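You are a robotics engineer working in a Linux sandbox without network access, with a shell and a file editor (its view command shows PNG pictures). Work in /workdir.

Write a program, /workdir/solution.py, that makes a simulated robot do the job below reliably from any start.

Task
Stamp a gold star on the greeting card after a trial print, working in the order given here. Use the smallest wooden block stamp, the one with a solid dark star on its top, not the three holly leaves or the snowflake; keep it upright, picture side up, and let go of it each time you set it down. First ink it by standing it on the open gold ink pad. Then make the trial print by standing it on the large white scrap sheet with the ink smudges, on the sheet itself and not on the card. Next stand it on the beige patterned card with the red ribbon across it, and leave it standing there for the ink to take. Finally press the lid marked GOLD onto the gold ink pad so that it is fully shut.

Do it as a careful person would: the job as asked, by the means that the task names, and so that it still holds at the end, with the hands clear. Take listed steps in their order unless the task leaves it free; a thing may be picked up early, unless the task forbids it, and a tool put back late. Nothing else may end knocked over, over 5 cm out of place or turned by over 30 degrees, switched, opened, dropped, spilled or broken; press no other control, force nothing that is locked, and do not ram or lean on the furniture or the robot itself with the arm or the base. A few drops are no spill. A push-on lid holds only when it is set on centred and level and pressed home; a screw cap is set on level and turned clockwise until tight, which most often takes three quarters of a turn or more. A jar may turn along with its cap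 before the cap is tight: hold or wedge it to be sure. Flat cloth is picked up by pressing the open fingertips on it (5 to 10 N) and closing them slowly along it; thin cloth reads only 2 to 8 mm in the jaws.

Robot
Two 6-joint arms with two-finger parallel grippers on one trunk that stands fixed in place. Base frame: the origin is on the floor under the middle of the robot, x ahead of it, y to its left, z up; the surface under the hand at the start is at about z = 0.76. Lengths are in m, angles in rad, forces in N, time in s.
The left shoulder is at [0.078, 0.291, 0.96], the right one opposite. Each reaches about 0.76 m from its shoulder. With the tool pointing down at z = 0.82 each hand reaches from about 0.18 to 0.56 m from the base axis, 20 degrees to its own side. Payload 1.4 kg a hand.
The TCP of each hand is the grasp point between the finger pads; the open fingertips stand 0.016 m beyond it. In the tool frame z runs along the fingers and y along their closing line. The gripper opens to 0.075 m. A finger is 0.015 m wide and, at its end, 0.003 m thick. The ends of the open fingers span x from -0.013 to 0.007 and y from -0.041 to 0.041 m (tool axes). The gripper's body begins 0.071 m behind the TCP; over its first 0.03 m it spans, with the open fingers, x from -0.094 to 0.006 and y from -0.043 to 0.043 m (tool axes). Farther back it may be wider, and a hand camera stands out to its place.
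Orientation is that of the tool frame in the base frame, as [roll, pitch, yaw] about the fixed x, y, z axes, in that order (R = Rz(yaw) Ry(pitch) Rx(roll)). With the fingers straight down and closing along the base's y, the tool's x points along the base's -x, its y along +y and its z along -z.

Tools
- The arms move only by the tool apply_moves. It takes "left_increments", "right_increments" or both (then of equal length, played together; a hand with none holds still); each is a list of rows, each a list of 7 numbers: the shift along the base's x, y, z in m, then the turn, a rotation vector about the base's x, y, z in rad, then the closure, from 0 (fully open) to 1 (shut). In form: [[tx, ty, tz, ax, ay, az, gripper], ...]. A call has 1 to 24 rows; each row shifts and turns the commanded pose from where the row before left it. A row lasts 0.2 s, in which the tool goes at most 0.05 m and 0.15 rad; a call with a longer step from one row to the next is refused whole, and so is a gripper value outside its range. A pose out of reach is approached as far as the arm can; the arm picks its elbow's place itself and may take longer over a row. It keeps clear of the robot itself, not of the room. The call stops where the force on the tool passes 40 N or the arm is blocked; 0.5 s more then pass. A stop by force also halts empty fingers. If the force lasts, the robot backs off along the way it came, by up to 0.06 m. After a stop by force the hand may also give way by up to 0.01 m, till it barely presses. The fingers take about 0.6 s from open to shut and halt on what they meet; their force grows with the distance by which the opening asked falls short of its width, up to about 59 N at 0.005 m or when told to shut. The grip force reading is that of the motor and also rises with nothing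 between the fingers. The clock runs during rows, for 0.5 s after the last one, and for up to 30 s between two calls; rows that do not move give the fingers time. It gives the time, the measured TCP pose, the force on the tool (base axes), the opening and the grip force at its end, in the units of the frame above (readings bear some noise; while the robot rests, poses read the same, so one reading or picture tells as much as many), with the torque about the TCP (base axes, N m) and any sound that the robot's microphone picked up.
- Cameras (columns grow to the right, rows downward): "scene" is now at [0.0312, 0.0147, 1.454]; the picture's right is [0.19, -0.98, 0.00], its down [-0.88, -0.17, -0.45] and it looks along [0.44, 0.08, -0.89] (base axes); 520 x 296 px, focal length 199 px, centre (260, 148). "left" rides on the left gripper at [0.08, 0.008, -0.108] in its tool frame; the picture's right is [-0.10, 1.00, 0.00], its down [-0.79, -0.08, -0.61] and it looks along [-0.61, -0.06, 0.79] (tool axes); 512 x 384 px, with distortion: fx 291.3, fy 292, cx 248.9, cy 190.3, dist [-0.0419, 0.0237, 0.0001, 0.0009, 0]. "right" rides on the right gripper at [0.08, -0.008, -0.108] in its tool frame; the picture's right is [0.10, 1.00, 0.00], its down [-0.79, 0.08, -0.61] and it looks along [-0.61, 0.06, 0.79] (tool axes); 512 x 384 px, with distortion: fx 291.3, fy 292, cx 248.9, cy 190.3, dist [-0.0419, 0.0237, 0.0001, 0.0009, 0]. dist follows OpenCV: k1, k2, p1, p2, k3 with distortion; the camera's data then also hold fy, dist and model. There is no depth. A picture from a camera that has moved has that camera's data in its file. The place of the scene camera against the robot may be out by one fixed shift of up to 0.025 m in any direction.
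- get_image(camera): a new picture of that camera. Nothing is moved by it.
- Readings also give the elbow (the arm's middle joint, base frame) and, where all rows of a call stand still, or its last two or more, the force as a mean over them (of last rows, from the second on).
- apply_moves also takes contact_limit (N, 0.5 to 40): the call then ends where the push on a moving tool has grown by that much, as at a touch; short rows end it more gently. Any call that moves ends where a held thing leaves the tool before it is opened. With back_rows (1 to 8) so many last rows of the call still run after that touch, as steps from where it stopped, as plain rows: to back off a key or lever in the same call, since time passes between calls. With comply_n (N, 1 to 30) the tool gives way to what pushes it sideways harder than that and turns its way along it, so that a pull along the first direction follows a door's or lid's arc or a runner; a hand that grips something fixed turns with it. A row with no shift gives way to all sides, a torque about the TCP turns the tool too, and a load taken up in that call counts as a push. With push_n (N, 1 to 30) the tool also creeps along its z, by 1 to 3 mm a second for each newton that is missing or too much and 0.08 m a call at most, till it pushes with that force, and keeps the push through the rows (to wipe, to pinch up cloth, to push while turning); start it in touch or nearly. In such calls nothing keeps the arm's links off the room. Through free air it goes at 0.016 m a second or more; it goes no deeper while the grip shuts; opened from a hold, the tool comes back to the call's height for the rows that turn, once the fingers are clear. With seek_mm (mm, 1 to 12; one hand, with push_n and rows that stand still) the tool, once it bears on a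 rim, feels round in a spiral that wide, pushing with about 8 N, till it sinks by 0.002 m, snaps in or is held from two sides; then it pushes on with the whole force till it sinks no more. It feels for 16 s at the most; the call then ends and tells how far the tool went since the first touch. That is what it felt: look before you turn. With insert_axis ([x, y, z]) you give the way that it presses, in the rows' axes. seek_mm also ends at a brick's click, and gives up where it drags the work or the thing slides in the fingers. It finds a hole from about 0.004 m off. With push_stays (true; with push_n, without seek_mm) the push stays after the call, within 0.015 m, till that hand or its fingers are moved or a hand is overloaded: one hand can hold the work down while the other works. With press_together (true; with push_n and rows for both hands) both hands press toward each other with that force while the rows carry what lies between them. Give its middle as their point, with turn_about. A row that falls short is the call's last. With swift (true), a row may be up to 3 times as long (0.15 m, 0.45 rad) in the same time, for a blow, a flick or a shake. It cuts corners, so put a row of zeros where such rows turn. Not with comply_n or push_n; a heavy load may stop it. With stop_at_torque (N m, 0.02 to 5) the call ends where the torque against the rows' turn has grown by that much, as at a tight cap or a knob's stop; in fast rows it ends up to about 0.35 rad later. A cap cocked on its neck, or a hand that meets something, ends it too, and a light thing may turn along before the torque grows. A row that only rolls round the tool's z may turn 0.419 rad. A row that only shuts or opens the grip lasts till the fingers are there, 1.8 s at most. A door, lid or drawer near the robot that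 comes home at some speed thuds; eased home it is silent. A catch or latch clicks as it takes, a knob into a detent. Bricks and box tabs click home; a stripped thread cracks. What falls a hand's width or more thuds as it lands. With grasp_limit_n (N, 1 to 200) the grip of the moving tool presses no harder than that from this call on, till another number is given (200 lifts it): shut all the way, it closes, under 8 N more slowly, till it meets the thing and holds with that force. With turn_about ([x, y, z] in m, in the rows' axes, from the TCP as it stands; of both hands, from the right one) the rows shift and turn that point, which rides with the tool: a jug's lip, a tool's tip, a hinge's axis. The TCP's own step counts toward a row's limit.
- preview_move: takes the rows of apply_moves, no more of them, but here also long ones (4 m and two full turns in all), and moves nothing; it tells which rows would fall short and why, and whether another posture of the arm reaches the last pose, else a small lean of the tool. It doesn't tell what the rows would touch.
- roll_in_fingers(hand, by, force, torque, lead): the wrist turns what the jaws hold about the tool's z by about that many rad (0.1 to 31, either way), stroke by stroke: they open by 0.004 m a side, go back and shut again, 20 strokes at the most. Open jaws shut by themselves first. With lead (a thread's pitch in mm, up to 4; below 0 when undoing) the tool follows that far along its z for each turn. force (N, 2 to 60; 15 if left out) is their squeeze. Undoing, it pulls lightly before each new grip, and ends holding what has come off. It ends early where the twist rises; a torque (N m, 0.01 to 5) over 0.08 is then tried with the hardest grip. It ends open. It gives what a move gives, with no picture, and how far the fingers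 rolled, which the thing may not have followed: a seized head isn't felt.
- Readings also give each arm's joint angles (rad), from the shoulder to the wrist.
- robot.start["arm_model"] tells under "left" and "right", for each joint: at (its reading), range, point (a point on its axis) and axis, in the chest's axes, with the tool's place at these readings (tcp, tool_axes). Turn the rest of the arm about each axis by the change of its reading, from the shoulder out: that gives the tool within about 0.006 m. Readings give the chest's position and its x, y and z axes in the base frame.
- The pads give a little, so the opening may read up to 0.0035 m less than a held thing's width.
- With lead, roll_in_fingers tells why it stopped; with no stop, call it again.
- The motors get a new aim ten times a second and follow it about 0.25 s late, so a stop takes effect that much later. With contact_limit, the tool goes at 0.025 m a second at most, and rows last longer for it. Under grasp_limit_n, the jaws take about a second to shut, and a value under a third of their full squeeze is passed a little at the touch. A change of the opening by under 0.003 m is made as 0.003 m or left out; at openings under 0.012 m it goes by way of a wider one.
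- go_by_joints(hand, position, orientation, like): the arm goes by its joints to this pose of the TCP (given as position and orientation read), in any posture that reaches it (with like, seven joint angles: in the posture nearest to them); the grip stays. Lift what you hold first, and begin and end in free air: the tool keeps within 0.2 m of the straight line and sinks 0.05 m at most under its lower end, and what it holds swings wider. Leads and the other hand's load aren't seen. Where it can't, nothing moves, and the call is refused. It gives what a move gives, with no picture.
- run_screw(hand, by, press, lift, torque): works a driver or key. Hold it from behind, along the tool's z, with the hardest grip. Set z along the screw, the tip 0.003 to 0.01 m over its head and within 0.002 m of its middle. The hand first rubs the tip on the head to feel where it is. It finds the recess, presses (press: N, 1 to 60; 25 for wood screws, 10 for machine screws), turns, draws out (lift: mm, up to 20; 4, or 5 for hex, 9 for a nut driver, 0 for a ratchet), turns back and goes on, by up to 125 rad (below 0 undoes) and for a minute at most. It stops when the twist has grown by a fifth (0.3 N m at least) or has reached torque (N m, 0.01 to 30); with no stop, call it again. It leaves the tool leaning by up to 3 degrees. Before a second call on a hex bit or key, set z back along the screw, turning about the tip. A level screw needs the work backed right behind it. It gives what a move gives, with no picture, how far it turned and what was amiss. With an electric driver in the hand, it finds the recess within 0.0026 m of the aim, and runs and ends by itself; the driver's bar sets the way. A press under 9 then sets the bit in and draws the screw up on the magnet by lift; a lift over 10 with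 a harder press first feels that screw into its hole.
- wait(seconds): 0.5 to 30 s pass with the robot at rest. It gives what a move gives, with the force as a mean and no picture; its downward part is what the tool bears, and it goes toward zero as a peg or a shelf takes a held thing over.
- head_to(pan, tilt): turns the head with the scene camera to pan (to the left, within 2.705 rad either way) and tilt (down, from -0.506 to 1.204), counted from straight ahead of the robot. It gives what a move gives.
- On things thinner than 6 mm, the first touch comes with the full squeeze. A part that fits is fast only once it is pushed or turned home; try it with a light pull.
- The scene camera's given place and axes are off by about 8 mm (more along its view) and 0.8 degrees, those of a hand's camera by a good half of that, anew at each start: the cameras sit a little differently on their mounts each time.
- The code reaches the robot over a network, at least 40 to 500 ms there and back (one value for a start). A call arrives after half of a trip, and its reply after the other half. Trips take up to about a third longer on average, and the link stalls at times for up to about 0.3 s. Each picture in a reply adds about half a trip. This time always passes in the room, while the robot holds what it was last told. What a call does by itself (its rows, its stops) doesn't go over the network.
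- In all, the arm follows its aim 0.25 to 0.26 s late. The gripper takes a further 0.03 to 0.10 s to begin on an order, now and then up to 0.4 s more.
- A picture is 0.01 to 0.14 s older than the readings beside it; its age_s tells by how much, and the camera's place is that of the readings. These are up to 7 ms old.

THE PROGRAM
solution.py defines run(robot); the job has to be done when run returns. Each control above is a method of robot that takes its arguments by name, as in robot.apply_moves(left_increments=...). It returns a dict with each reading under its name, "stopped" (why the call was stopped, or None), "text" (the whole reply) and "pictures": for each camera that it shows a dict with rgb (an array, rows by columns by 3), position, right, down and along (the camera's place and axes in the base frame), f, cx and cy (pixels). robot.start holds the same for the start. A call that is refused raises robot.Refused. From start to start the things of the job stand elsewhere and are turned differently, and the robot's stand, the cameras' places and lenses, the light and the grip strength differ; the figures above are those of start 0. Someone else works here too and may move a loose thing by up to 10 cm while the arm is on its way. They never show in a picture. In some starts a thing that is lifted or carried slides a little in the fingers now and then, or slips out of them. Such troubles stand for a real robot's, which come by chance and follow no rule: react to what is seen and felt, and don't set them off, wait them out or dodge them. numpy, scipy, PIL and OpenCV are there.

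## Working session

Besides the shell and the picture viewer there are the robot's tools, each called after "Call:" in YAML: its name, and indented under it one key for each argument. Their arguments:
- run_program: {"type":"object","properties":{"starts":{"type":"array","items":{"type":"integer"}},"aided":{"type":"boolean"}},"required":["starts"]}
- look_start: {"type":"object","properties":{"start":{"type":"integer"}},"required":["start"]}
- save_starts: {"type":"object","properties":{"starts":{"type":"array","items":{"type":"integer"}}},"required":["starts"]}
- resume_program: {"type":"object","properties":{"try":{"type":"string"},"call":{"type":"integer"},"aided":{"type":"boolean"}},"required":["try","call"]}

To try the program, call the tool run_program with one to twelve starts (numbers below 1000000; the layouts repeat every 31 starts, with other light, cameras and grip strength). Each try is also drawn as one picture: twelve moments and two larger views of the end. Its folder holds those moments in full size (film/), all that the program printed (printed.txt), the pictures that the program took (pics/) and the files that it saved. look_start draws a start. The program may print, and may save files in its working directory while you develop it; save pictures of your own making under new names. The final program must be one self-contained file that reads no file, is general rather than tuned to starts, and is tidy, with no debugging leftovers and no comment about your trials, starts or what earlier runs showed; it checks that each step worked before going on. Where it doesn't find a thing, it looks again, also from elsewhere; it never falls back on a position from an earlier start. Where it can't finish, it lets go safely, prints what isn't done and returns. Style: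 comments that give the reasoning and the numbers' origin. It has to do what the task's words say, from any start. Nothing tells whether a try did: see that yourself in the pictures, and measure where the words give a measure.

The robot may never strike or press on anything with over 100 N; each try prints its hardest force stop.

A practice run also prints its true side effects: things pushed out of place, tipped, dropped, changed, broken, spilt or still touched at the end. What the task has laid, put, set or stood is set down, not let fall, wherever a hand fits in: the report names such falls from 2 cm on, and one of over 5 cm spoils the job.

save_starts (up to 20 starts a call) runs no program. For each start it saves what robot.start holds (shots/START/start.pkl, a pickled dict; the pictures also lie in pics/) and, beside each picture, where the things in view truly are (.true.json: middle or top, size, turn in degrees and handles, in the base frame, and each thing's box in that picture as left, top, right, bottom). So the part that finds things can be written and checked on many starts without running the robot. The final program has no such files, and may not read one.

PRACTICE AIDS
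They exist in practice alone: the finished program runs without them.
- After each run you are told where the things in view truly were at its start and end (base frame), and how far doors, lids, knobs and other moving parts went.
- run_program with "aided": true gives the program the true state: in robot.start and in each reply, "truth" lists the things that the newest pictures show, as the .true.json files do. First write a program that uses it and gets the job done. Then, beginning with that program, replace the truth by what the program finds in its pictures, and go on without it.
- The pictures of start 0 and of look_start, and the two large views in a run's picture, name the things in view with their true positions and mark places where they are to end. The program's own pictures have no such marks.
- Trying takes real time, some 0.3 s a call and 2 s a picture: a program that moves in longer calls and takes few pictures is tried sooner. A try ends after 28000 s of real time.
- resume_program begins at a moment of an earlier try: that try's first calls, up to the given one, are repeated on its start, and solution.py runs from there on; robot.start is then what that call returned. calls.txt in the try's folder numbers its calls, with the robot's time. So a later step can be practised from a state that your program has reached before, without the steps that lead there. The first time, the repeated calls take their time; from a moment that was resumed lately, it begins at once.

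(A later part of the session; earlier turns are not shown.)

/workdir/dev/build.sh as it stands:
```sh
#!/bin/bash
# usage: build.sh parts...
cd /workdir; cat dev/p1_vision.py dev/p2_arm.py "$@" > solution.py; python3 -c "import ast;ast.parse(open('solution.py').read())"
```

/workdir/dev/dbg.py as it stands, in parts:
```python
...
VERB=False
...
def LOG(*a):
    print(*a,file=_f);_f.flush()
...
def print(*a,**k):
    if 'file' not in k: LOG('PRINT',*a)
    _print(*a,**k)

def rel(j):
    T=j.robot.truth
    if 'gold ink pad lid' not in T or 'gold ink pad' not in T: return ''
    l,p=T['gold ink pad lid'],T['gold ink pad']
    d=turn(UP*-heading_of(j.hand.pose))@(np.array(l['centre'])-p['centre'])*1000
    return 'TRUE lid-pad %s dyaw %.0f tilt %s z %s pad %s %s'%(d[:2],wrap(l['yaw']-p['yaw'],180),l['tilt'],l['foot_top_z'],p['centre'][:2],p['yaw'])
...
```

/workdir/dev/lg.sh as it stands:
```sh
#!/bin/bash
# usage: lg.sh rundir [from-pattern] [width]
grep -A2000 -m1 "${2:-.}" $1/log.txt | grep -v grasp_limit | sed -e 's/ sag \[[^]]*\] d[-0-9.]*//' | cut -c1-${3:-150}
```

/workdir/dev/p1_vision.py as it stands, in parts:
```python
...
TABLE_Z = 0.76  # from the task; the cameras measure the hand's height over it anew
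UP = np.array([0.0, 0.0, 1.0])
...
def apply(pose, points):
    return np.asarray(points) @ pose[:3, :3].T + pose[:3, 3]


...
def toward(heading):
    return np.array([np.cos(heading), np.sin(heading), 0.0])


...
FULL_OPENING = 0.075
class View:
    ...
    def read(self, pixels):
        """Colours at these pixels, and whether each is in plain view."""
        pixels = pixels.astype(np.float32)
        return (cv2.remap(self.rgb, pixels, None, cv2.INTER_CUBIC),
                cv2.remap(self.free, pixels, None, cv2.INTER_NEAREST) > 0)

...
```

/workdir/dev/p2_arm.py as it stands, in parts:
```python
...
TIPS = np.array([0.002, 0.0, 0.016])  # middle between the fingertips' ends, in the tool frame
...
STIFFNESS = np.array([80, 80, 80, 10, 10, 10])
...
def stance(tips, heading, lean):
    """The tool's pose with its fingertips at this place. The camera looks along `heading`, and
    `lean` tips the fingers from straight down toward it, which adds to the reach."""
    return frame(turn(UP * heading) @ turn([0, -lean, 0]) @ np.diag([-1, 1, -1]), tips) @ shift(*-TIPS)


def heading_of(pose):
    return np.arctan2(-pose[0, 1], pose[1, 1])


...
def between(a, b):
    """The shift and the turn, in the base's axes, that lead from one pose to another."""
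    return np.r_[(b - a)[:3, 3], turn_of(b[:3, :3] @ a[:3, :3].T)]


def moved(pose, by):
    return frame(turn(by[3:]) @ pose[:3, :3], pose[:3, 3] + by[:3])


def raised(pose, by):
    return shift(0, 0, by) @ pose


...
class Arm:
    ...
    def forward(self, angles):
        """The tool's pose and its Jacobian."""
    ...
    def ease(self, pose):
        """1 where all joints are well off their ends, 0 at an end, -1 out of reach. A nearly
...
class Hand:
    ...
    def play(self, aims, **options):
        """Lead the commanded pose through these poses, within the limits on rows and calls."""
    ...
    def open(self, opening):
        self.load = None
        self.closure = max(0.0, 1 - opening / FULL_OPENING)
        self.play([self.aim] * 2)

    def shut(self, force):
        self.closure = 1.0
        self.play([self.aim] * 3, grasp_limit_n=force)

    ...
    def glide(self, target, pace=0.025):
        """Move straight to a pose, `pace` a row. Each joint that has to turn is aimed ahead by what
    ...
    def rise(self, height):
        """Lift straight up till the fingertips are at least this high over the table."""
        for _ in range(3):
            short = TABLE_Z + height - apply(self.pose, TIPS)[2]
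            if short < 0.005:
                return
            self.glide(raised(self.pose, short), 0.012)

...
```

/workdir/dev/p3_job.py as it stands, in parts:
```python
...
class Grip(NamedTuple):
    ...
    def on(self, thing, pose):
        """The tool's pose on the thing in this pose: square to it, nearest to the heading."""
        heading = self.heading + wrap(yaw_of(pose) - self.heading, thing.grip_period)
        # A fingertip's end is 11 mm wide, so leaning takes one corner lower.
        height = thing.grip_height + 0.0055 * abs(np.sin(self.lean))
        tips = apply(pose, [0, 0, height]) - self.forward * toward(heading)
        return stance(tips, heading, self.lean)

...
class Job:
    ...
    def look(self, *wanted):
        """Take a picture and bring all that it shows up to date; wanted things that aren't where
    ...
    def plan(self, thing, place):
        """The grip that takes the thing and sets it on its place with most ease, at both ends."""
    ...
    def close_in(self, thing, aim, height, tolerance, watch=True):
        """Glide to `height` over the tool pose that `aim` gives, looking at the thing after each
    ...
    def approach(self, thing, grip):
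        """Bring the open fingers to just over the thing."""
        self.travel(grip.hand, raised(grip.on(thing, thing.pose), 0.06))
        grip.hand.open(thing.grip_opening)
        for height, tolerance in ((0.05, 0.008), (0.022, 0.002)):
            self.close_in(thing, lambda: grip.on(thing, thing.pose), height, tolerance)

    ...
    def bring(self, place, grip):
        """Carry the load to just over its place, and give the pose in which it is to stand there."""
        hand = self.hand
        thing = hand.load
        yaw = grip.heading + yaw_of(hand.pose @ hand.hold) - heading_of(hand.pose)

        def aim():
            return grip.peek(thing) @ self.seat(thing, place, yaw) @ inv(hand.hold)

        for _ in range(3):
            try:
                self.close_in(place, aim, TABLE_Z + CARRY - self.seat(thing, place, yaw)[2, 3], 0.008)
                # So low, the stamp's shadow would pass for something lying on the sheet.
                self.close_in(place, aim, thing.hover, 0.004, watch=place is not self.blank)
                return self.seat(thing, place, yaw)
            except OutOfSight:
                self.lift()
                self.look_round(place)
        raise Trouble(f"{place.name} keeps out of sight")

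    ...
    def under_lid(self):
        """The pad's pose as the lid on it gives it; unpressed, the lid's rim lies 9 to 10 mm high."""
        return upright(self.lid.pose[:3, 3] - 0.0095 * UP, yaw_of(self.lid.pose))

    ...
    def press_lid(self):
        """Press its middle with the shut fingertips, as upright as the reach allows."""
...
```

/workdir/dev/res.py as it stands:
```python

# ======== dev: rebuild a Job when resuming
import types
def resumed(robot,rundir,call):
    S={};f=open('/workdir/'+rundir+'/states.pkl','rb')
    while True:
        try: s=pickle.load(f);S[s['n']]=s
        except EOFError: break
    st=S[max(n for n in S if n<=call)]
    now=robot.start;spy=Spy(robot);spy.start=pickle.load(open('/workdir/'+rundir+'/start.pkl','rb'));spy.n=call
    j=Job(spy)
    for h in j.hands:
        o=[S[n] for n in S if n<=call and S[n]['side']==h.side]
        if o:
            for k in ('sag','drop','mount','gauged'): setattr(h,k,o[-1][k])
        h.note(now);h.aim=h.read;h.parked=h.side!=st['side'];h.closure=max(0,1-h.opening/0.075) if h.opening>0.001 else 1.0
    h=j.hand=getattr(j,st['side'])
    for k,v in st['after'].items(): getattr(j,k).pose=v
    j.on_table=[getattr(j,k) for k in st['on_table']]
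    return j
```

```bash
cd /workdir && dev/lg.sh runs/019_start8 "#19[0-9] r" 190 | head -40; sed -n 195,208p runs/019_start8/calls.txt | cut -c1-200; python3 - <<'E'
import json
for t in json.load(open('/workdir/shots/8/pics/000_scene.true.json'))['things']: print(t)
E
```

```text
 #190 r tips [518.7 -59.3   9.4] h91 OK Lid [521.2 -59.1 9.4 y91.0 t2.4] q[0.94, 0.81, 0.65, 0.65] 
        TRUE lid-pad [ 5.  -0.1] dyaw 1 tilt 3 z [0.767, 0.783] pad [0.523, -0.062] 93.0
 #192 r tips [520.7 -59.2  13.3] h91 OK Lid [521.3 -59.4 9.2 y91.1 t2.5] q[0.94, 0.88, 0.66, 0.66] 
        TRUE lid-pad [ 5.  -0.1] dyaw 1 tilt 3 z [0.767, 0.783] pad [0.523, -0.062] 93.0
  closed in 0.000 off [ 0.6 -0.2  1.6]
DONE ease_lid_in
 #197 r tips [521.1 -64.6  57.7] h91 OK Lid [522.2 -63.1 8.7 y90.2 t0.6] q[0.99, 1.0, 0.72, 0.67] 
        TRUE lid-pad [0. 0.] dyaw -1 tilt 0 z [0.769, 0.781] pad [0.524, -0.061] 94.0
 #200 r tips [523.7 -63.6  64. ] h27 OK Lid [523.1 -60.9 6.8 y90.4 t0.8] q[0.92, 0.96, 0.76, 0.68] 
        TRUE lid-pad [0. 0.] dyaw -1 tilt 0 z [0.769, 0.781] pad [0.524, -0.061] 94.0
  closed in 0.040 off [-0.6  2.5 -5.2]
 #202 r tips [523.7 -62.5  32.4] h27 OK Lid [522.5 -60.6 6.0 y90.4 t0.7] q[0.94, 0.86, 0.77, 0.67] 
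        TRUE lid-pad [0. 0.] dyaw -1 tilt 0 z [0.769, 0.781] pad [0.524, -0.061] 94.0
  closed in 0.012 off [-1.2  1.7 -2.5]
   #204 t=364.7 {} [519.6 -64.5 794. ] [1.7, -0.6, 16.0] 0.0 ['heard: snap']
DONE press_lid
DONE recover
 #210 r tips [397.3 104.9 115. ] h50 OK Card [454.4 179.2 0.0 y40.8 t0.0] q[1.0, 0.86, 0.86] 
 #211 r tips [397.3 104.9 115.3] h50 OK Stamp [455.7 179.4 1.0 y-21.7 t0.0] q[0.99, 0.5] 
 #212 r tips [397.3 104.8 115.4] h50 OK Card [454.6 178.7 0.0 y40.8 t0.0] q[1.0, 0.86, 0.86] 
STAMP ON the card True rel [1.3 -0.2 1.0 y-62.4 t0.0]
PRINT Done: the stamp stands on the card and the ink pad is shut.
DONE recover
195 346.5 s apply_moves
196 348.1 s apply_moves
197 348.2 s get_image
198 353.3 s apply_moves
199 357.9 s apply_moves
200 358.0 s get_image
201 359.7 s apply_moves
202 359.8 s get_image
203 361.7 s apply_moves
204 364.7 s apply_moves
205 367.4 s apply_moves
206 369.0 s apply_moves
207 370.2 s apply_moves
208 371.4 s apply_moves
{'name': 'star stamp', 'centre': [0.603, -0.165, 0.772], 'size': [0.032, 0.032, 0.024], 'yaw': -88.0, 'tilt': 0, 'foot_top_z': [0.76, 0.784]}
{'name': 'gold ink pad', 'centre': [0.52, -0.062, 0.768], 'size': [0.096, 0.068, 0.016], 'yaw': 93.0, 'tilt': 0, 'foot_top_z': [0.76, 0.775], 'box': [236, 136, 262, 153]}
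{'name': 'scrap card sheet', 'centre': [0.454, 0.146, 0.76], 'size': [0.279, 0.216, 0.0], 'yaw': 88.0, 'tilt': 0, 'foot_top_z': [0.76, 0.76], 'box': [160, 140, 237, 197]}
{'name': 'acetate card front', 'centre': [0.455, 0.181, 0.761], 'size': [0.118, 0.122, 0.001], 'yaw': 43.0, 'tilt': 0, 'foot_top_z': [0.76, 0.761], 'box': [169, 150, 212, 187]}
{'name': 'gold ink pad lid', 'centre': [0.42, -0.07, 0.766], 'size': [0.096, 0.068, 0.012], 'yaw': 90.0, 'tilt': 0, 'foot_top_z': [0.76, 0.772], 'box': [242, 154, 268, 174]}
{'name': 'red ink pad lid', 'centre': [0.385, -0.32, 0.773], 'size': [0.096, 0.068, 0.012], 'yaw': 92.0, 'tilt': 0, 'foot_top_z': [0.767, 0.779], 'box': [304, 151, 333, 171]}
{'name': 'red ink pad', 'centre': [0.385, -0.32, 0.768], 'size': [0.096, 0.068, 0.016], 'yaw': 92.0, 'tilt': 0, 'foot_top_z': [0.76, 0.775]}
{'name': 'navy eraser block', 'centre': [0.407, 0.37, 0.77], 'size': [0.028, 0.028, 0.012], 'yaw': 76.0, 'tilt': 0, 'foot_top_z': [0.764, 0.776], 'box': [133, 181, 144, 189]}
{'name': 'white foam tape roll', 'centre': [0.436, 0.381, 0.782], 'size': [0.062, 0.062, 0.012], 'yaw': 77.0, 'tilt': 0, 'foot_top_z': [0.776, 0.788], 'box': [125, 169, 144, 186]}
{'name': 'clear plastic tray', 'centre': [0.48, 0.387, 0.775], 'size': [0.105, 0.17, 0.031], 'yaw': 76.0, 'tilt': 0, 'foot_top_z': [0.76, 0.791], 'box': [110, 147, 151, 191]}
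{'name': 'brown ink pad lid', 'centre': [0.4, -0.415, 0.773], 'size': [0.096, 0.068, 0.012], 'yaw': 178.0, 'tilt': 0, 'foot_top_z': [0.767, 0.779], 'box': [326, 143, 351, 166]}
{'name': 'grey sanding block', 'centre': [0.519, 0.37, 0.78], 'size': [0.07, 0.055, 0.009], 'yaw': 78.0, 'tilt': 0, 'foot_top_z': [0.776, 0.785], 'box': [129, 152, 149, 165]}
{'name': 'gold border sticker', 'centre': [0.597, 0.184, 0.761], 'size': [0.062, 0.005, 0.0], 'yaw': 108.0, 'tilt': 0, 'foot_top_z': [0.761, 0.761]}
{'name': 'black foam stamping mat', 'centre': [0.495, 0.385, 0.77], 'size': [0.096, 0.128, 0.012], 'yaw': 77.0, 'tilt': 0, 'foot_top_z': [0.764, 0.776], 'box': [118, 151, 150, 181]}
{'name': 'brown ink pad', 'centre': [0.4, -0.415, 0.768], 'size': [0.096, 0.068, 0.016], 'yaw': 178.0, 'tilt': 0, 'foot_top_z': [0.76, 0.775]}
{'name': 'gem sticker sheet', 'centre': [0.615, 0.188, 0.76], 'size': [0.072, 0.046, 0.0], 'yaw': 108.0, 'tilt': 0, 'foot_top_z': [0.76, 0.761]}
```

```bash
cd /workdir && cat > dev/x2.py <<'E'
def observer(j):
    L=j.left;lid=j.lid;best=None
    for hd in np.radians(np.arange(-100,-19,10)):
        for lean in (0.5,0.65,0.8):
            for d in (0.09,0.11):
                p=stance([*(lid.pose[:3,3]-d*toward(hd))[:2],TABLE_Z+0.045],hd,lean)
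                e=L.arm.ease(p)
                if e>0.3 and (best is None or e+lean-abs(hd+1.3)>best[0]): best=(e+lean-abs(hd+1.3),p,hd,lean)
    LOG('obs',best[2:],best[1][:3,3])
    L.glide(raised(best[1],0.08));L.glide(best[1],0.012)
def run(robot):
    global VERB
    j=resumed(robot,'runs/019_start8',202);h=j.hand;lid=j.lid;VERB=True
    observer(j)
    def tr(tag):
        j.robot.get_image(camera='left');LOG('#%d'%j.robot.n,tag,rel(j))
    tr('start')
    aim=stance(apply(lid.pose,[0,0,lid.height]),heading_of(h.pose),np.arccos(-h.pose[2,2]))
    h.glide(raised(aim,0.003),0.004);tr('3mm')
    h.glide(aim,0.004);tr('0mm')
    pose,jac=h.arm.forward(h.angles);a0=h.angles.copy();r0=h.read
    bend=jac.T@np.r_[-UP,np.cross(pose[:3,:3]@TIPS,-UP)]/STIFFNESS
    for f in (2,4,6,8,10,12,14,16,20,24,12,0):
        h.play([moved(r0,between(pose,h.arm.forward(a0+bend*f)[0]))]*2);tr('f%d'%f)
    h.rise(0.07);tr('up')
E
dev/build.sh dev/p3_job.py dev/dbg.py dev/res.py dev/x2.py
```

```text
(no output)
```

Call:
resume_program:
  try: "019_start8"
  call: 202
  aided: true

```text
start 8: the program ran to its end; ended at 392 s after 36 calls; force stops 0; side effects: none; picture: runs/021_start8/film.png
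truly, at the start (base frame, m): star stamp middle [0.603, -0.165, 0.772], turned -88.0 degrees; gold ink pad middle [0.52, -0.062, 0.768], turned 93.0 degrees; scrap card sheet middle [0.454, 0.146, 0.76], turned 88.0 degrees; acetate card front middle [0.455, 0.181, 0.761], turned 43.0 degrees; gold ink pad lid middle [0.42, -0.07, 0.766], turned 90.0 degrees; red ink pad lid middle [0.385, -0.32, 0.773], turned 92.0 degrees; red ink pad middle [0.385, -0.32, 0.768], turned 92.0 degrees; navy eraser block middle [0.407, 0.37, 0.77], turned 76.0 degrees; white foam tape roll middle [0.436, 0.381, 0.782], turned 77.0 degrees; clear plastic tray middle [0.48, 0.387, 0.775], turned 76.0 degrees; brown ink pad lid middle [0.4, -0.415, 0.773], turned 178.0 degrees; grey sanding block middle [0.519, 0.37, 0.78], turned 78.0 degrees; gold border sticker middle [0.597, 0.184, 0.761], turned 108.0 degrees; black foam stamping mat middle [0.495, 0.385, 0.77], turned 77.0 degrees; brown ink pad middle [0.4, -0.415, 0.768], turned 178.0 degrees; gem sticker sheet middle [0.615, 0.188, 0.76], turned 108.0 degrees
truly, at the end (base frame, m): star stamp middle [0.454, 0.18, 0.773], turned -20.0 degrees; gold ink pad middle [0.525, -0.061, 0.768], turned 94.0 degrees; scrap card sheet middle [0.453, 0.145, 0.76], turned 88.0 degrees; acetate card front middle [0.454, 0.181, 0.761], turned 43.0 degrees; gold ink pad lid middle [0.525, -0.061, 0.773], turned 93.0 degrees; holly stamp middle [0.64, 0.03, 0.772], turned 90.0 degrees; square stamp block middle [0.66, -0.065, 0.766], turned 81.0 degrees; snowflake stamp middle [0.665, -0.15, 0.772], turned 102.0 degrees; gold border sticker middle [0.597, 0.184, 0.761], turned 108.0 degrees; gem sticker sheet middle [0.615, 0.188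, 0.76], turned 108.0 degrees; green ink pad middle [0.745, -0.045, 0.768], turned 96.0 degrees; pearl sticker sheet middle [0.6, 0.257, 0.76], turned 80.0 degrees; stamping platform lid middle [0.62, -0.29, 0.78], turned to -0.2 degrees (shut 0.0, open 115.0); stamping platform middle [0.62, -0.29, 0.772], turned 90.0 degrees; greeting cling stamp middle [0.625, -0.29, 0.775], turned 90.0 degrees; green ink pad lid middle [0.76, -0.155, 0.766], turned 86.0 degrees
truly, parts that move: embossing machine crank turns from 0 (shut) to 360 (open) degrees: 0 at the start, 0 to 0 on the way, 0 at the end; seal press lever turns from 24 (shut) to 0 (open) degrees: 24 at the start, 24 to 24 on the way, 24 at the end; stamping platform lid turns from 0 (shut) to 115 (open) degrees: -0.2 at the start, -0.2 to -0.2 on the way, -0.2 at the end
```

```bash
cd /workdir && cut -c1-170 runs/021_start8/log.txt; ls runs/021_start8/pics | head -50
```

```text
obs (np.float64(-1.2217304763960306), 0.8) [0.5 0.  0.8]
   #203 t=366.0 {} [482.3  41.3 902.9] [-4.7, 1.2, -0.6] 0.0483 []
   #204 t=367.2 {} [486.6  33.4 898.9] [-4.5, 1.5, -0.6] 0.0483 []
   #205 t=369.5 {} [486.   32.3 817.2] [-2.3, 1.8, 2.2] 0.0483 []
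#206 start TRUE lid-pad [0. 0.] dyaw -1 tilt 0 z [0.769, 0.781] pad [0.524, -0.061] 94.0
   #207 t=371.3 {} [518.7 -62.1 796.5] [3.9, 2.4, 5.9] 0.0 []
#208 3mm TRUE lid-pad [0. 0.] dyaw -1 tilt 0 z [0.768, 0.78] pad [0.524, -0.061] 94.0
   #209 t=372.5 {} [519.1 -62.3 796.9] [-1.3, -0.4, 3.3] 0.0 []
#210 0mm TRUE lid-pad [0. 0.] dyaw -1 tilt 0 z [0.768, 0.781] pad [0.524, -0.061] 94.0
   #211 t=373.7 {} [518.9 -62.2 796.7] [-0.4, -1.2, 4.6] 0.0 []
#212 f2 TRUE lid-pad [0. 0.] dyaw -1 tilt 0 z [0.768, 0.781] pad [0.524, -0.061] 94.0
   #213 t=374.9 {} [518.7 -62.2 796. ] [-4.9, -4.1, 5.4] 0.0 []
#214 f4 TRUE lid-pad [0. 0.] dyaw -1 tilt 0 z [0.768, 0.78] pad [0.524, -0.061] 94.0
   #215 t=376.2 {} [518.7 -62.2 795.5] [-5.3, -3.1, 8.0] 0.0 []
#216 f6 TRUE lid-pad [0.5 0.9] dyaw -1 tilt 0 z [0.768, 0.78] pad [0.524, -0.061] 94.0
   #217 t=377.4 {} [518.4 -62.6 794.1] [-0.6, -0.5, 10.2] 0.0 ['heard: snap']
#218 f8 TRUE lid-pad [0. 0.] dyaw -1 tilt 0 z [0.767, 0.779] pad [0.524, -0.061] 94.0
   #219 t=378.6 {} [518.3 -62.6 793.7] [-1.5, -1.4, 12.7] 0.0 []
#220 f10 TRUE lid-pad [0. 0.] dyaw -1 tilt 0 z [0.767, 0.779] pad [0.524, -0.061] 94.0
   #221 t=379.9 {} [518.1 -63.  793.2] [-3.6, -2.4, 13.3] 0.0 []
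#222 f12 TRUE lid-pad [0. 0.] dyaw -1 tilt 0 z [0.767, 0.779] pad [0.524, -0.061] 94.0
   #223 t=381.1 {} [518.1 -63.1 792.7] [2.5, 0.8, 15.8] 0.0 []
#224 f14 TRUE lid-pad [0. 0.] dyaw -1 tilt 0 z [0.767, 0.779] pad [0.524, -0.061] 94.0
   #225 t=382.3 {} [517.7 -63.1 792.4] [-4.0, -2.0, 17.8] 0.0 []
#226 f16 TRUE lid-pad [0. 0.] dyaw -1 tilt 0 z [0.767, 0.779] pad [0.524, -0.061] 94.0
   #227 t=383.6 {} [517.7 -63.2 791.5] [1.7, 0.7, 22.3] 0.0 []
#228 f20 TRUE lid-pad [0. 0.] dyaw -1 tilt 0 z [0.767, 0.779] pad [0.524, -0.061] 94.0
   #229 t=384.8 {} [516.1 -64.1 789.2] [2.1, 0.9, 25.0] 0.0 []
#230 f24 TRUE lid-pad [0. 0.] dyaw -1 tilt 0 z [0.767, 0.779] pad [0.524, -0.061] 94.0
   #231 t=386.2 {} [518.5 -63.4 793.3] [-2.0, -1.6, 12.6] 0.0 []
#232 f12 TRUE lid-pad [0. 0.] dyaw -1 tilt 0 z [0.767, 0.779] pad [0.525, -0.061] 94.0
   #233 t=387.6 {} [518.8 -62.  796.1] [-1.3, -0.5, 2.0] 0.0 []
#234 f0 TRUE lid-pad [0. 0.] dyaw -1 tilt 0 z [0.767, 0.779] pad [0.525, -0.061] 94.0
   #235 t=389.7 {} [515.8 -63.2 831.1] [-1.7, -1.5, -1.4] 0.0 []
   #236 t=390.9 {} [514.3 -64.3 835. ] [-9.2, -3.0, -2.1] 0.0 []
   #237 t=392.0 {} [514.3 -64.3 835.6] [4.8, 1.5, -0.2] 0.0 []
#238 up TRUE lid-pad [0. 0.] dyaw -1 tilt 0 z [0.767, 0.779] pad [0.525, -0.061] 94.0
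238_right.json
238_right.png
243_left.json
243_left.png
245_left.json
245_left.png
247_left.json
247_left.png
249_left.json
249_left.png
251_left.json
251_left.png
253_left.json
253_left.png
255_left.json
255_left.png
257_left.json
257_left.png
259_left.json
259_left.png
261_left.json
261_left.png
263_left.json
263_left.png
265_left.json
265_left.png
267_left.json
267_left.png
269_left.json
269_left.png
272_left.json
272_left.png
276_left.json
276_left.png
```

```bash
cd /workdir && python3 - <<'E'
from PIL import Image
import numpy as np
ims=[Image.open(f'runs/021_start8/pics/{n}_left.png') for n in (243,245,253,255,272,276)]
ims[0].save('/tmp/a.png')
W=Image.new('RGB',(512*3,384*2))
for i,m in enumerate(ims): W.paste(m,(512*(i%3),384*(i//3)))
W.save('/tmp/m.png')
E
```

```text
(no output)
```

View /tmp/m.png

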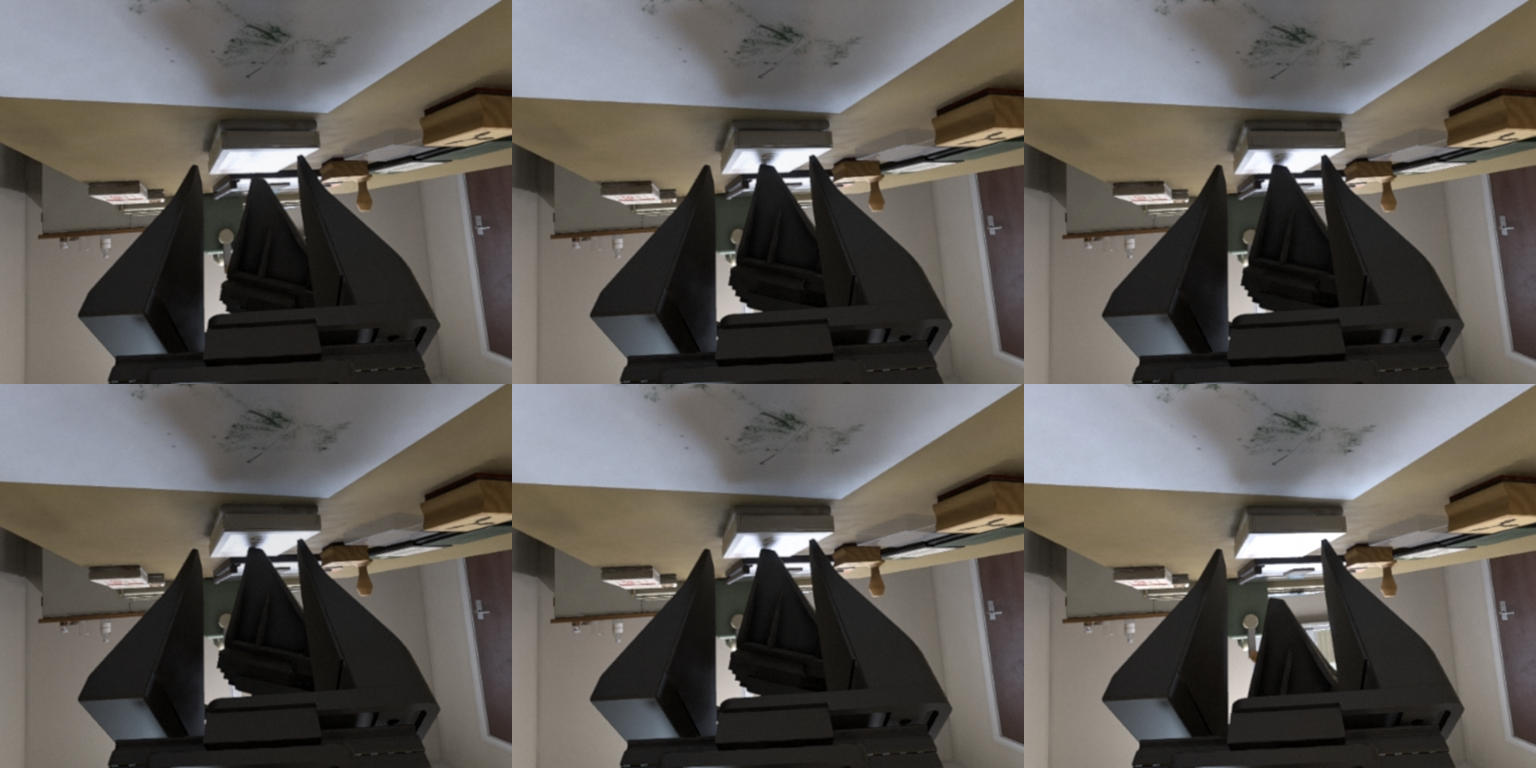

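```bash
cd /workdir && python3 - <<'E'
from PIL import Image
import numpy as np
ims=[Image.open(f'runs/021_start8/pics/{n}_left.png').crop((200,110,330,185)).rotate(180).resize((520,300),Image.BICUBIC) for n in (243,245,253,255,272,276)]
W=Image.new('RGB',(520*3,300*2))
for i,m in enumerate(ims): W.paste(m,(520*(i%3),300*(i//3)))
W.save('/tmp/m.png')
E
```

```text
(no output)
```

View /tmp/m.png

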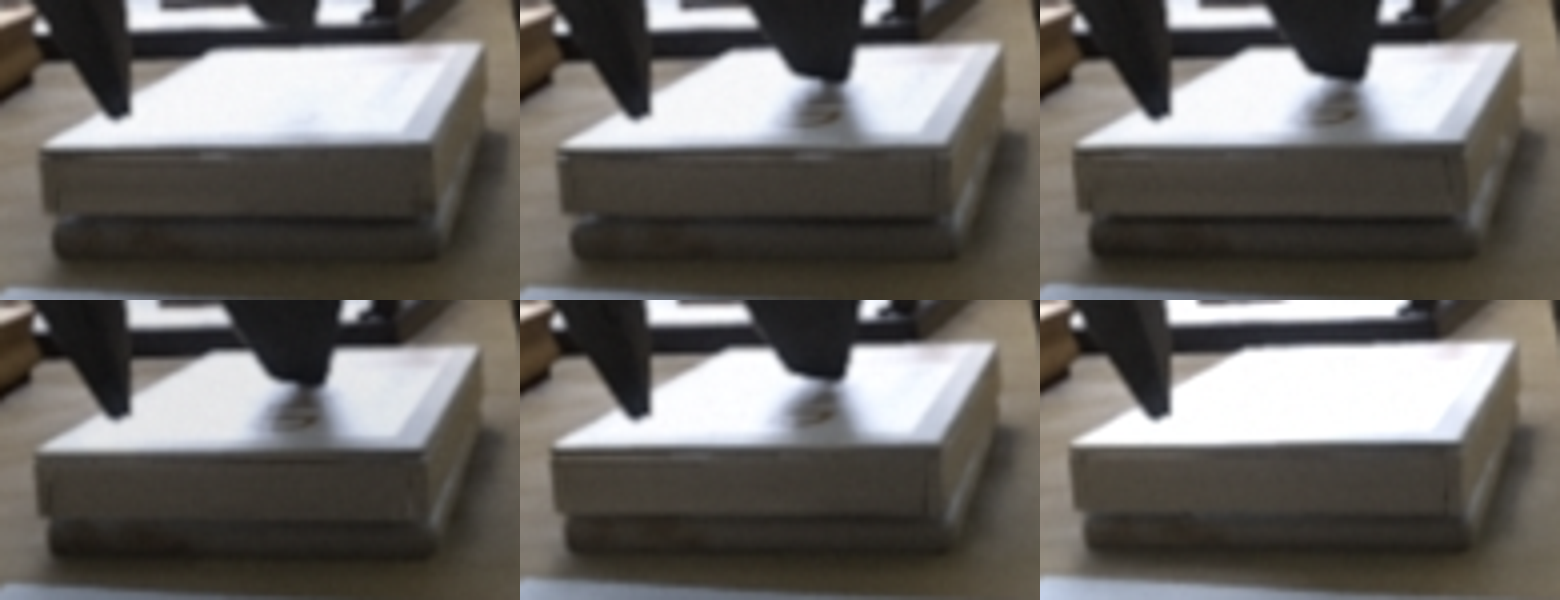

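```bash
cd /workdir && python3 - <<'E'
s=open('dev/x2.py').read()
s=s[:s.index('def run')]+'''def run(robot):
    global VERB
    j=resumed(robot,'runs/019_start8',204);h=j.hand;lid=j.lid;VERB=True
    observer(j)
    def tr(tag):
        j.robot.get_image(camera='left');LOG('#%d'%j.robot.n,tag,rel(j))
    tr('pressed')
    h.aim=h.read
    h.rise(0.07);tr('up')
    j.look(lid)
    grip=j.plan(lid,j.pad)[0]
    j.approach(lid,grip)
    j.close_in(lid,lambda: grip.on(lid,raised(j.under_lid(),0.011)),0.0,0.003)
    tr('before grip')
    h.shut(25);tr('gripped')
    for k in range(4):
        h.glide(raised(h.pose,0.003),0.003);tr('lift')
    h.glide(raised(h.pose,-0.012),0.003);tr('down')
    h.open(FULL_OPENING);h.rise(0.07);tr('up')
'''
open('dev/x2.py','w').write(s)
E
dev/build.sh dev/p3_job.py dev/dbg.py dev/res.py dev/x2.py
```

```text
(no output)
```

Call:
resume_program:
  try: "019_start8"
  call: 204
  aided: true

```text
start 8: the program crashed; ended at 404 s after 17 calls; force stops 0; side effects: gold pad was pushed out of place; gold pad/cap is still touched; picture: runs/022_start8/film.png
truly, at the start (base frame, m): star stamp middle [0.603, -0.165, 0.772], turned -88.0 degrees; gold ink pad middle [0.52, -0.062, 0.768], turned 93.0 degrees; scrap card sheet middle [0.454, 0.146, 0.76], turned 88.0 degrees; acetate card front middle [0.455, 0.181, 0.761], turned 43.0 degrees; gold ink pad lid middle [0.42, -0.07, 0.766], turned 90.0 degrees; red ink pad lid middle [0.385, -0.32, 0.773], turned 92.0 degrees; red ink pad middle [0.385, -0.32, 0.768], turned 92.0 degrees; navy eraser block middle [0.407, 0.37, 0.77], turned 76.0 degrees; white foam tape roll middle [0.436, 0.381, 0.782], turned 77.0 degrees; clear plastic tray middle [0.48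, 0.387, 0.775], turned 76.0 degrees; brown ink pad lid middle [0.4, -0.415, 0.773], turned 178.0 degrees; grey sanding block middle [0.519, 0.37, 0.78], turned 78.0 degrees; gold border sticker middle [0.597, 0.184, 0.761], turned 108.0 degrees; black foam stamping mat middle [0.495, 0.385, 0.77], turned 77.0 degrees; brown ink pad middle [0.4, -0.415, 0.768], turned 178.0 degrees; gem sticker sheet middle [0.615, 0.188, 0.76], turned 108.0 degrees
truly, at the end (base frame, m): star stamp middle [0.454, 0.195, 0.773], turned -13.0 degrees; gold ink pad middle [0.546, -0.027, 0.768], turned 155.0 degrees; scrap card sheet middle [0.457, 0.16, 0.76], turned 94.0 degrees; acetate card front middle [0.454, 0.195, 0.761], turned 49.0 degrees; gold ink pad lid middle [0.546, -0.027, 0.775], turned 154.0 degrees; holly stamp middle [0.64, 0.03, 0.772], turned 90.0 degrees; square stamp block middle [0.66, -0.065, 0.766], turned 81.0 degrees; snowflake stamp middle [0.665, -0.15, 0.772], turned 102.0 degrees; green ink pad middle [0.745, -0.045, 0.768], turned 96.0 degrees; stamping platform lid middle [0.62, -0.29, 0.78], turned to -0.2 degrees (shut 0.0, open 115.0); stamping platform middle [0.62, -0.29, 0.772], turned 90.0 degrees; greeting cling stamp middle [0.625, -0.29, 0.775], turned 90.0 degrees; pearl sticker sheet middle [0.599, 0.263, 0.76], turned 74.0 degrees; stamp scrubbing pad middle [0.75, 0.095, 0.767], turned 90.0 degrees; green ink pad lid middle [0.76, -0.155, 0.766], turned 86.0 degrees; red ink pad lid middle [0.385, -0.32, 0.773], turned 92.0 degrees
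truly, parts that move: stamping platform lid turns from 0 (shut) to 115 (open) degrees: -0.2 at the start, -0.2 to -0.2 on the way, -0.2 at the end
Traceback (most recent call last):
  File "solution.py", line 1413, in run
    j.approach(lid,grip)
    ~~~~~~~~~~^^^^^^^^^^
  File "solution.py", line 1052, in approach
    self.close_in(thing, lambda: grip.on(thing, thing.pose), height, tolerance)
    ~~~~~~~~~~~~~^^^^^^^^^^^^^^^^^^^^^^^^^^^^^^^^^^^^^^^^^^^^^^^^^^^^^^^^^^^^^^
  File "solution.py", line 1324, in g
    try: r=f(self,*a,**k)
           ~^^^^^^^^^^^^^
  File "solution.py", line 1033, in close_in
    raise OutOfSight(f"{thing.name} is no longer where it was")
<run_path>.OutOfSight: the GOLD lid is no longer where it was
```

```bash
cd /workdir && cut -c1-170 runs/022_start8/log.txt; ls runs/022_start8/pics | head -50; python3 - <<'E'
from PIL import Image
import glob
fs=sorted(glob.glob('/workdir/runs/022_start8/pics/*_left.png'))
ims=[Image.open(f).crop((200,110,330,185)).rotate(180).resize((520,300),Image.BICUBIC) for f in fs[:2]]
W=Image.new('RGB',(520*2,300))
for i,m in enumerate(ims): W.paste(m,(520*(i%3),300*(i//3)))
W.save('/tmp/m.png')
E
```

```text
obs (np.float64(-1.2217304763960306), 0.8) [0.5 0.  0.8]
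   #205 t=370.8 {} [481.3  42.3 902.4] [-2.8, 0.5, 0.4] 0.0483 []
   #206 t=372.0 {} [487.9  33.5 899.4] [-4.6, 1.7, -1.2] 0.0483 []
   #207 t=374.2 {} [486.8  33.8 817.8] [0.1, -0.2, 1.4] 0.0483 []
#208 pressed TRUE lid-pad [0. 0.] dyaw -1 tilt 0 z [0.768, 0.781] pad [0.524, -0.061] 94.0
   #209 t=376.3 {} [490.7 -80.1 796.7] [-5.9, -3.6, 1.1] 0.0 []
   #210 t=378.5 {} [459.9 -95.2 797.4] [7.5, 4.1, 1.8] 0.0 []
   #211 t=380.5 {} [ 430.1 -110.3  798.8] [-8.1, -3.6, 0.4] 0.0 []
#212 up TRUE lid-pad [0. 0.] dyaw -1 tilt 0 z [0.769, 0.781] pad [0.464, -0.093] 94.0
 #213 r tips [ 425.9 -112.6   23.3] h26 sag [-1.8 -0.7] d0.1 MISS Lid [522.5 -60.6 6.0 y90.4 t0.7] q[0.13, 0.89] 
        TRUE lid-pad [0. 0.] dyaw -1 tilt 0 z [0.769, 0.781] pad [0.464, -0.093] 94.0
PLAN the GOLD lid -> the gold ink pad: right lean 0.52 take 90 set 91 fwd 0.000
   #214 t=389.3 {} [ 409.8 -121.1  798.8] [0.6, 0.4, 3.7] 0.0 []
   #215 t=391.0 {} [ 382.8 -135.   799.2] [-0.1, -0.8, 4.5] 0.0 []
   #216 t=392.4 {} [ 353.5 -149.4  800.1] [6.1, 2.8, 3.7] 0.0 []
   #217 t=398.1 {} [482.7 -85.4 791.4] [-9.0, -3.6, 0.8] 0.0 []
   #218 t=399.7 {} [494.4 -78.7 795. ] [-6.3, -3.4, 1.2] 0.0 []
   #219 t=401.3 {} [494.6 -77.9 795.2] [0.1, 0.7, 1.0] 0.0749 []
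   #220 t=403.5 {} [500.5 -75.7 793.8] [2.7, 1.2, 1.9] 0.0749 []
 #221 r tips [500.6 -71.1  17.3] h91 sag [-1.9 -1. ] d1.0 MISS Lid [522.5 -60.6 6.0 y90.4 t0.7] q[0.44, 0.68] 
        TRUE lid-pad [0. 0.] dyaw -1 tilt 0 z [0.769, 0.781] pad [0.546, -0.027] 155.0
245_left.json
245_left.png
250_left.json
250_left.png
251_right.json
251_right.png
260_right.json
260_right.png
```

View /tmp/m.png

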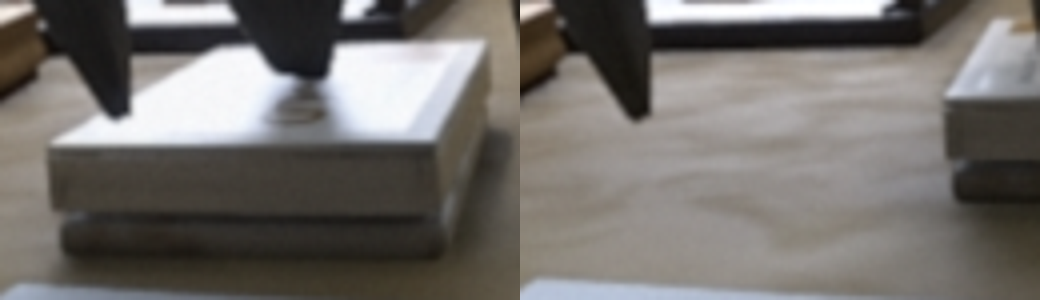

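```bash
cd /workdir && python3 - <<'E'
s=open('dev/x2.py').read()
s=s[:s.index('def run')]+'''def run(robot):
    global VERB
    j=resumed(robot,'runs/019_start8',205);h=j.hand;lid=j.lid;VERB=True
    def tr(tag):
        r=j.robot.get_image(camera='right');LOG('#%d'%j.robot.n,tag,rel(j),j.robot.truth['gold ink pad']['foot_top_z'])
    h.rise(0.07);tr('up')
    j.look(lid)
    grip=j.plan(lid,j.pad)[0]
    j.approach(lid,grip)
    j.close_in(lid,lambda: grip.on(lid,raised(j.under_lid(),0.012)),0.0,0.003)
    tr('before grip')
    h.shut(25);tr('gripped')
    for k in range(4):
        h.glide(raised(h.pose,0.004),0.003);tr('lift')
    h.glide(raised(h.pose,-0.016),0.003);tr('down')
    h.open(FULL_OPENING);h.rise(0.07);tr('up')
'''
open('dev/x2.py','w').write(s)
E
dev/build.sh dev/p3_job.py dev/dbg.py dev/res.py dev/x2.py
```

```text
(no output)
```

Call:
resume_program:
  try: "019_start8"
  call: 205
  aided: true

```text
start 8: the program ran to its end; ended at 402 s after 32 calls; force stops 0; side effects: none; picture: runs/023_start8/film.png
truly, at the start (base frame, m): star stamp middle [0.603, -0.165, 0.772], turned -88.0 degrees; gold ink pad middle [0.52, -0.062, 0.768], turned 93.0 degrees; scrap card sheet middle [0.454, 0.146, 0.76], turned 88.0 degrees; acetate card front middle [0.455, 0.181, 0.761], turned 43.0 degrees; gold ink pad lid middle [0.42, -0.07, 0.766], turned 90.0 degrees; red ink pad lid middle [0.385, -0.32, 0.773], turned 92.0 degrees; red ink pad middle [0.385, -0.32, 0.768], turned 92.0 degrees; navy eraser block middle [0.407, 0.37, 0.77], turned 76.0 degrees; white foam tape roll middle [0.436, 0.381, 0.782], turned 77.0 degrees; clear plastic tray middle [0.48, 0.387, 0.775], turned 76.0 degrees; brown ink pad lid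 middle [0.4, -0.415, 0.773], turned 178.0 degrees; grey sanding block middle [0.519, 0.37, 0.78], turned 78.0 degrees; gold border sticker middle [0.597, 0.184, 0.761], turned 108.0 degrees; black foam stamping mat middle [0.495, 0.385, 0.77], turned 77.0 degrees; brown ink pad middle [0.4, -0.415, 0.768], turned 178.0 degrees; gem sticker sheet middle [0.615, 0.188, 0.76], turned 108.0 degrees
truly, at the end (base frame, m): star stamp middle [0.454, 0.18, 0.773], turned -20.0 degrees; gold ink pad middle [0.521, -0.061, 0.768], turned 93.0 degrees; scrap card sheet middle [0.453, 0.145, 0.76], turned 88.0 degrees; acetate card front middle [0.454, 0.181, 0.761], turned 43.0 degrees; gold ink pad lid middle [0.521, -0.061, 0.775], turned 92.0 degrees; square stamp block middle [0.66, -0.065, 0.766], turned 81.0 degrees; holly stamp middle [0.64, 0.03, 0.772], turned 90.0 degrees; snowflake stamp middle [0.665, -0.15, 0.772], turned 102.0 degrees; green ink pad middle [0.745, -0.045, 0.768], turned 96.0 degrees; stamping platform lid middle [0.62, -0.29, 0.78], turned to -0.2 degrees (shut 0.0, open 115.0); greeting cling stamp middle [0.625, -0.29, 0.775], turned 90.0 degrees; stamping platform middle [0.62, -0.29, 0.772], turned 90.0 degrees; green ink pad lid middle [0.76, -0.155, 0.766], turned 86.0 degrees; navy eraser block middle [0.407, 0.37, 0.77], turned 76.0 degrees; gold border sticker middle [0.597, 0.184, 0.761], turned 108.0 degrees; white foam tape roll middle [0.436, 0.381, 0.782], turned 77.0 degrees
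truly, parts that move: stamping platform lid turns from 0 (shut) to 115 (open) degrees: -0.2 at the start, -0.2 to -0.2 on the way, -0.2 at the end
```

```bash
cd /workdir && cut -c1-170 runs/023_start8/log.txt | tail -28
```

```text
        TRUE lid-pad [0. 0.] dyaw -1 tilt 0 z [0.769, 0.781] pad [0.524, -0.061] 94.0
  closed in 0.022 off [ 1.1 -1.   1.9]
   #216 t=385.1 {} [520.9 -67.5 789.7] [8.4, 2.2, -0.4] 0.0745 []
 #217 r tips [520.9 -61.2  14.8] h90 sag [-1.8 -0.7] d0.1 OK Lid [523.2 -61.5 10.1 y90.2 t0.4] q[0.96, 0.87, 0.71, 0.66] 
        TRUE lid-pad [0. 0.] dyaw -1 tilt 0 z [0.769, 0.781] pad [0.524, -0.061] 94.0
   #218 t=386.7 {} [525.  -67.3 795.4] [-5.9, -1.5, 1.1] 0.0745 []
 #219 r tips [525.  -61.   20.5] h90 sag [-1.8 -0.7] d0.1 OK Lid [522.4 -63.1 7.8 y90.2 t0.6] q[0.92, 0.95, 0.71, 0.66] 
        TRUE lid-pad [0. 0.] dyaw -1 tilt 0 z [0.769, 0.781] pad [0.524, -0.061] 94.0
   #220 t=388.1 {} [521.7 -69.4 789.7] [2.4, 2.0, 0.3] 0.0745 []
 #221 r tips [521.6 -63.2  14.8] h90 sag [-1.8 -0.7] d0.1 OK Lid [522.6 -63.4 8.2 y90.2 t0.6] q[0.94, 0.89, 0.71, 0.66] 
        TRUE lid-pad [0. 0.] dyaw -1 tilt 0 z [0.769, 0.781] pad [0.524, -0.061] 94.0
  closed in 0.000 off [ 1.  -0.2  0.7]
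#222 before grip TRUE lid-pad [0. 0.] dyaw -1 tilt 0 z [0.769, 0.781] pad [0.524, -0.061] 94.0 [0.76, 0.775]
   #223 t=390.3 {'grasp_limit_n': 25} [521.3 -69.2 788.5] [0.9, 1.5, 0.8] 0.0673 []
#224 gripped TRUE lid-pad [0. 0.] dyaw 0 tilt 0 z [0.769, 0.781] pad [0.523, -0.061] 93.0 [0.76, 0.776]
   #225 t=391.7 {} [520.8 -68.5 789.5] [3.7, 1.5, -1.6] 0.0673 []
#226 lift TRUE lid-pad [0. 0.] dyaw 0 tilt 0 z [0.769, 0.781] pad [0.522, -0.061] 93.0 [0.76, 0.776]
   #227 t=393.1 {} [520.  -69.1 790.8] [3.0, 0.9, -1.5] 0.0673 []
#228 lift TRUE lid-pad [-1.  1.] dyaw 0 tilt 0 z [0.77, 0.783] pad [0.522, -0.061] 93.0 [0.762, 0.778]
   #229 t=394.6 {} [518.3 -70.1 791.4] [1.9, 0.3, -2.4] 0.0673 []
#230 lift TRUE lid-pad [0. 1.] dyaw 0 tilt 1 z [0.77, 0.784] pad [0.52, -0.062] 93.0 [0.762, 0.778]
   #231 t=396.0 {} [518.  -70.8 794.5] [9.3, 2.8, -3.2] 0.0673 []
#232 lift TRUE lid-pad [0. 0.] dyaw 0 tilt 1 z [0.773, 0.787] pad [0.519, -0.063] 93.0 [0.764, 0.782]
   #233 t=398.2 {} [520.4 -69.  787.5] [0.0, 0.7, 3.5] 0.0673 []
#234 down TRUE lid-pad [0. 1.] dyaw 0 tilt 0 z [0.768, 0.781] pad [0.523, -0.061] 93.0 [0.76, 0.776]
   #235 t=399.6 {} [519.5 -69.9 783.9] [0.0, -0.4, 2.4] 0.0749 []
   #236 t=401.7 {} [520.2 -70.1 845.2] [0.8, 0.2, -0.8] 0.0749 []
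#237 up TRUE lid-pad [0. 0.] dyaw -1 tilt 0 z [0.769, 0.781] pad [0.521, -0.061] 93.0 [0.76, 0.775]
```

```bash
cd /workdir && python3 - <<'E'
s=open('dev/x2.py').read()
s=s.replace("'runs/019_start8',205","'runs/019_start8',202").replace("range(4)","range(3)").replace("-0.016","-0.012")
s+='''    j.press_lid();tr('pressed')
'''
open('dev/x2.py','w').write(s)
E
dev/build.sh dev/p3_job.py dev/dbg.py dev/res.py dev/x2.py
```

```text
(no output)
```

Call:
resume_program:
  try: "019_start8"
  call: 202
  aided: true

```text
start 8: the program ran to its end; ended at 415 s after 40 calls; force stops 0; side effects: none; picture: runs/024_start8/film.png
truly, at the start (base frame, m): star stamp middle [0.603, -0.165, 0.772], turned -88.0 degrees; gold ink pad middle [0.52, -0.062, 0.768], turned 93.0 degrees; scrap card sheet middle [0.454, 0.146, 0.76], turned 88.0 degrees; acetate card front middle [0.455, 0.181, 0.761], turned 43.0 degrees; gold ink pad lid middle [0.42, -0.07, 0.766], turned 90.0 degrees; red ink pad lid middle [0.385, -0.32, 0.773], turned 92.0 degrees; red ink pad middle [0.385, -0.32, 0.768], turned 92.0 degrees; navy eraser block middle [0.407, 0.37, 0.77], turned 76.0 degrees; white foam tape roll middle [0.436, 0.381, 0.782], turned 77.0 degrees; clear plastic tray middle [0.48, 0.387, 0.775], turned 76.0 degrees; brown ink pad lid middle [0.4, -0.415, 0.773], turned 178.0 degrees; grey sanding block middle [0.519, 0.37, 0.78], turned 78.0 degrees; gold border sticker middle [0.597, 0.184, 0.761], turned 108.0 degrees; black foam stamping mat middle [0.495, 0.385, 0.77], turned 77.0 degrees; brown ink pad middle [0.4, -0.415, 0.768], turned 178.0 degrees; gem sticker sheet middle [0.615, 0.188, 0.76], turned 108.0 degrees
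truly, at the end (base frame, m): star stamp middle [0.454, 0.18, 0.773], turned -20.0 degrees; gold ink pad middle [0.524, -0.061, 0.768], turned 93.0 degrees; scrap card sheet middle [0.453, 0.145, 0.76], turned 88.0 degrees; acetate card front middle [0.454, 0.181, 0.761], turned 43.0 degrees; gold ink pad lid middle [0.524, -0.061, 0.775], turned 93.0 degrees; square stamp block middle [0.66, -0.065, 0.766], turned 81.0 degrees; holly stamp middle [0.64, 0.03, 0.772], turned 90.0 degrees; snowflake stamp middle [0.665, -0.15, 0.772], turned 102.0 degrees; green ink pad middle [0.745, -0.045, 0.768], turned 96.0 degrees; stamping platform lid middle [0.62, -0.29, 0.78], turned to -0.2 degrees (shut 0.0, open 115.0); greeting cling stamp middle [0.625, -0.29, 0.775], turned 90.0 degrees; stamping platform middle [0.62, -0.29, 0.772], turned 90.0 degrees; green ink pad lid middle [0.76, -0.155, 0.766], turned 86.0 degrees; gold border sticker middle [0.597, 0.184, 0.761], turned 108.0 degrees; navy eraser block middle [0.407, 0.37, 0.77], turned 76.0 degrees; gem sticker sheet middle [0.615, 0.188, 0.76], turned 108.0 degrees
truly, parts that move: stamping platform lid turns from 0 (shut) to 115 (open) degrees: -0.2 at the start, -0.2 to -0.2 on the way, -0.2 at the end
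```

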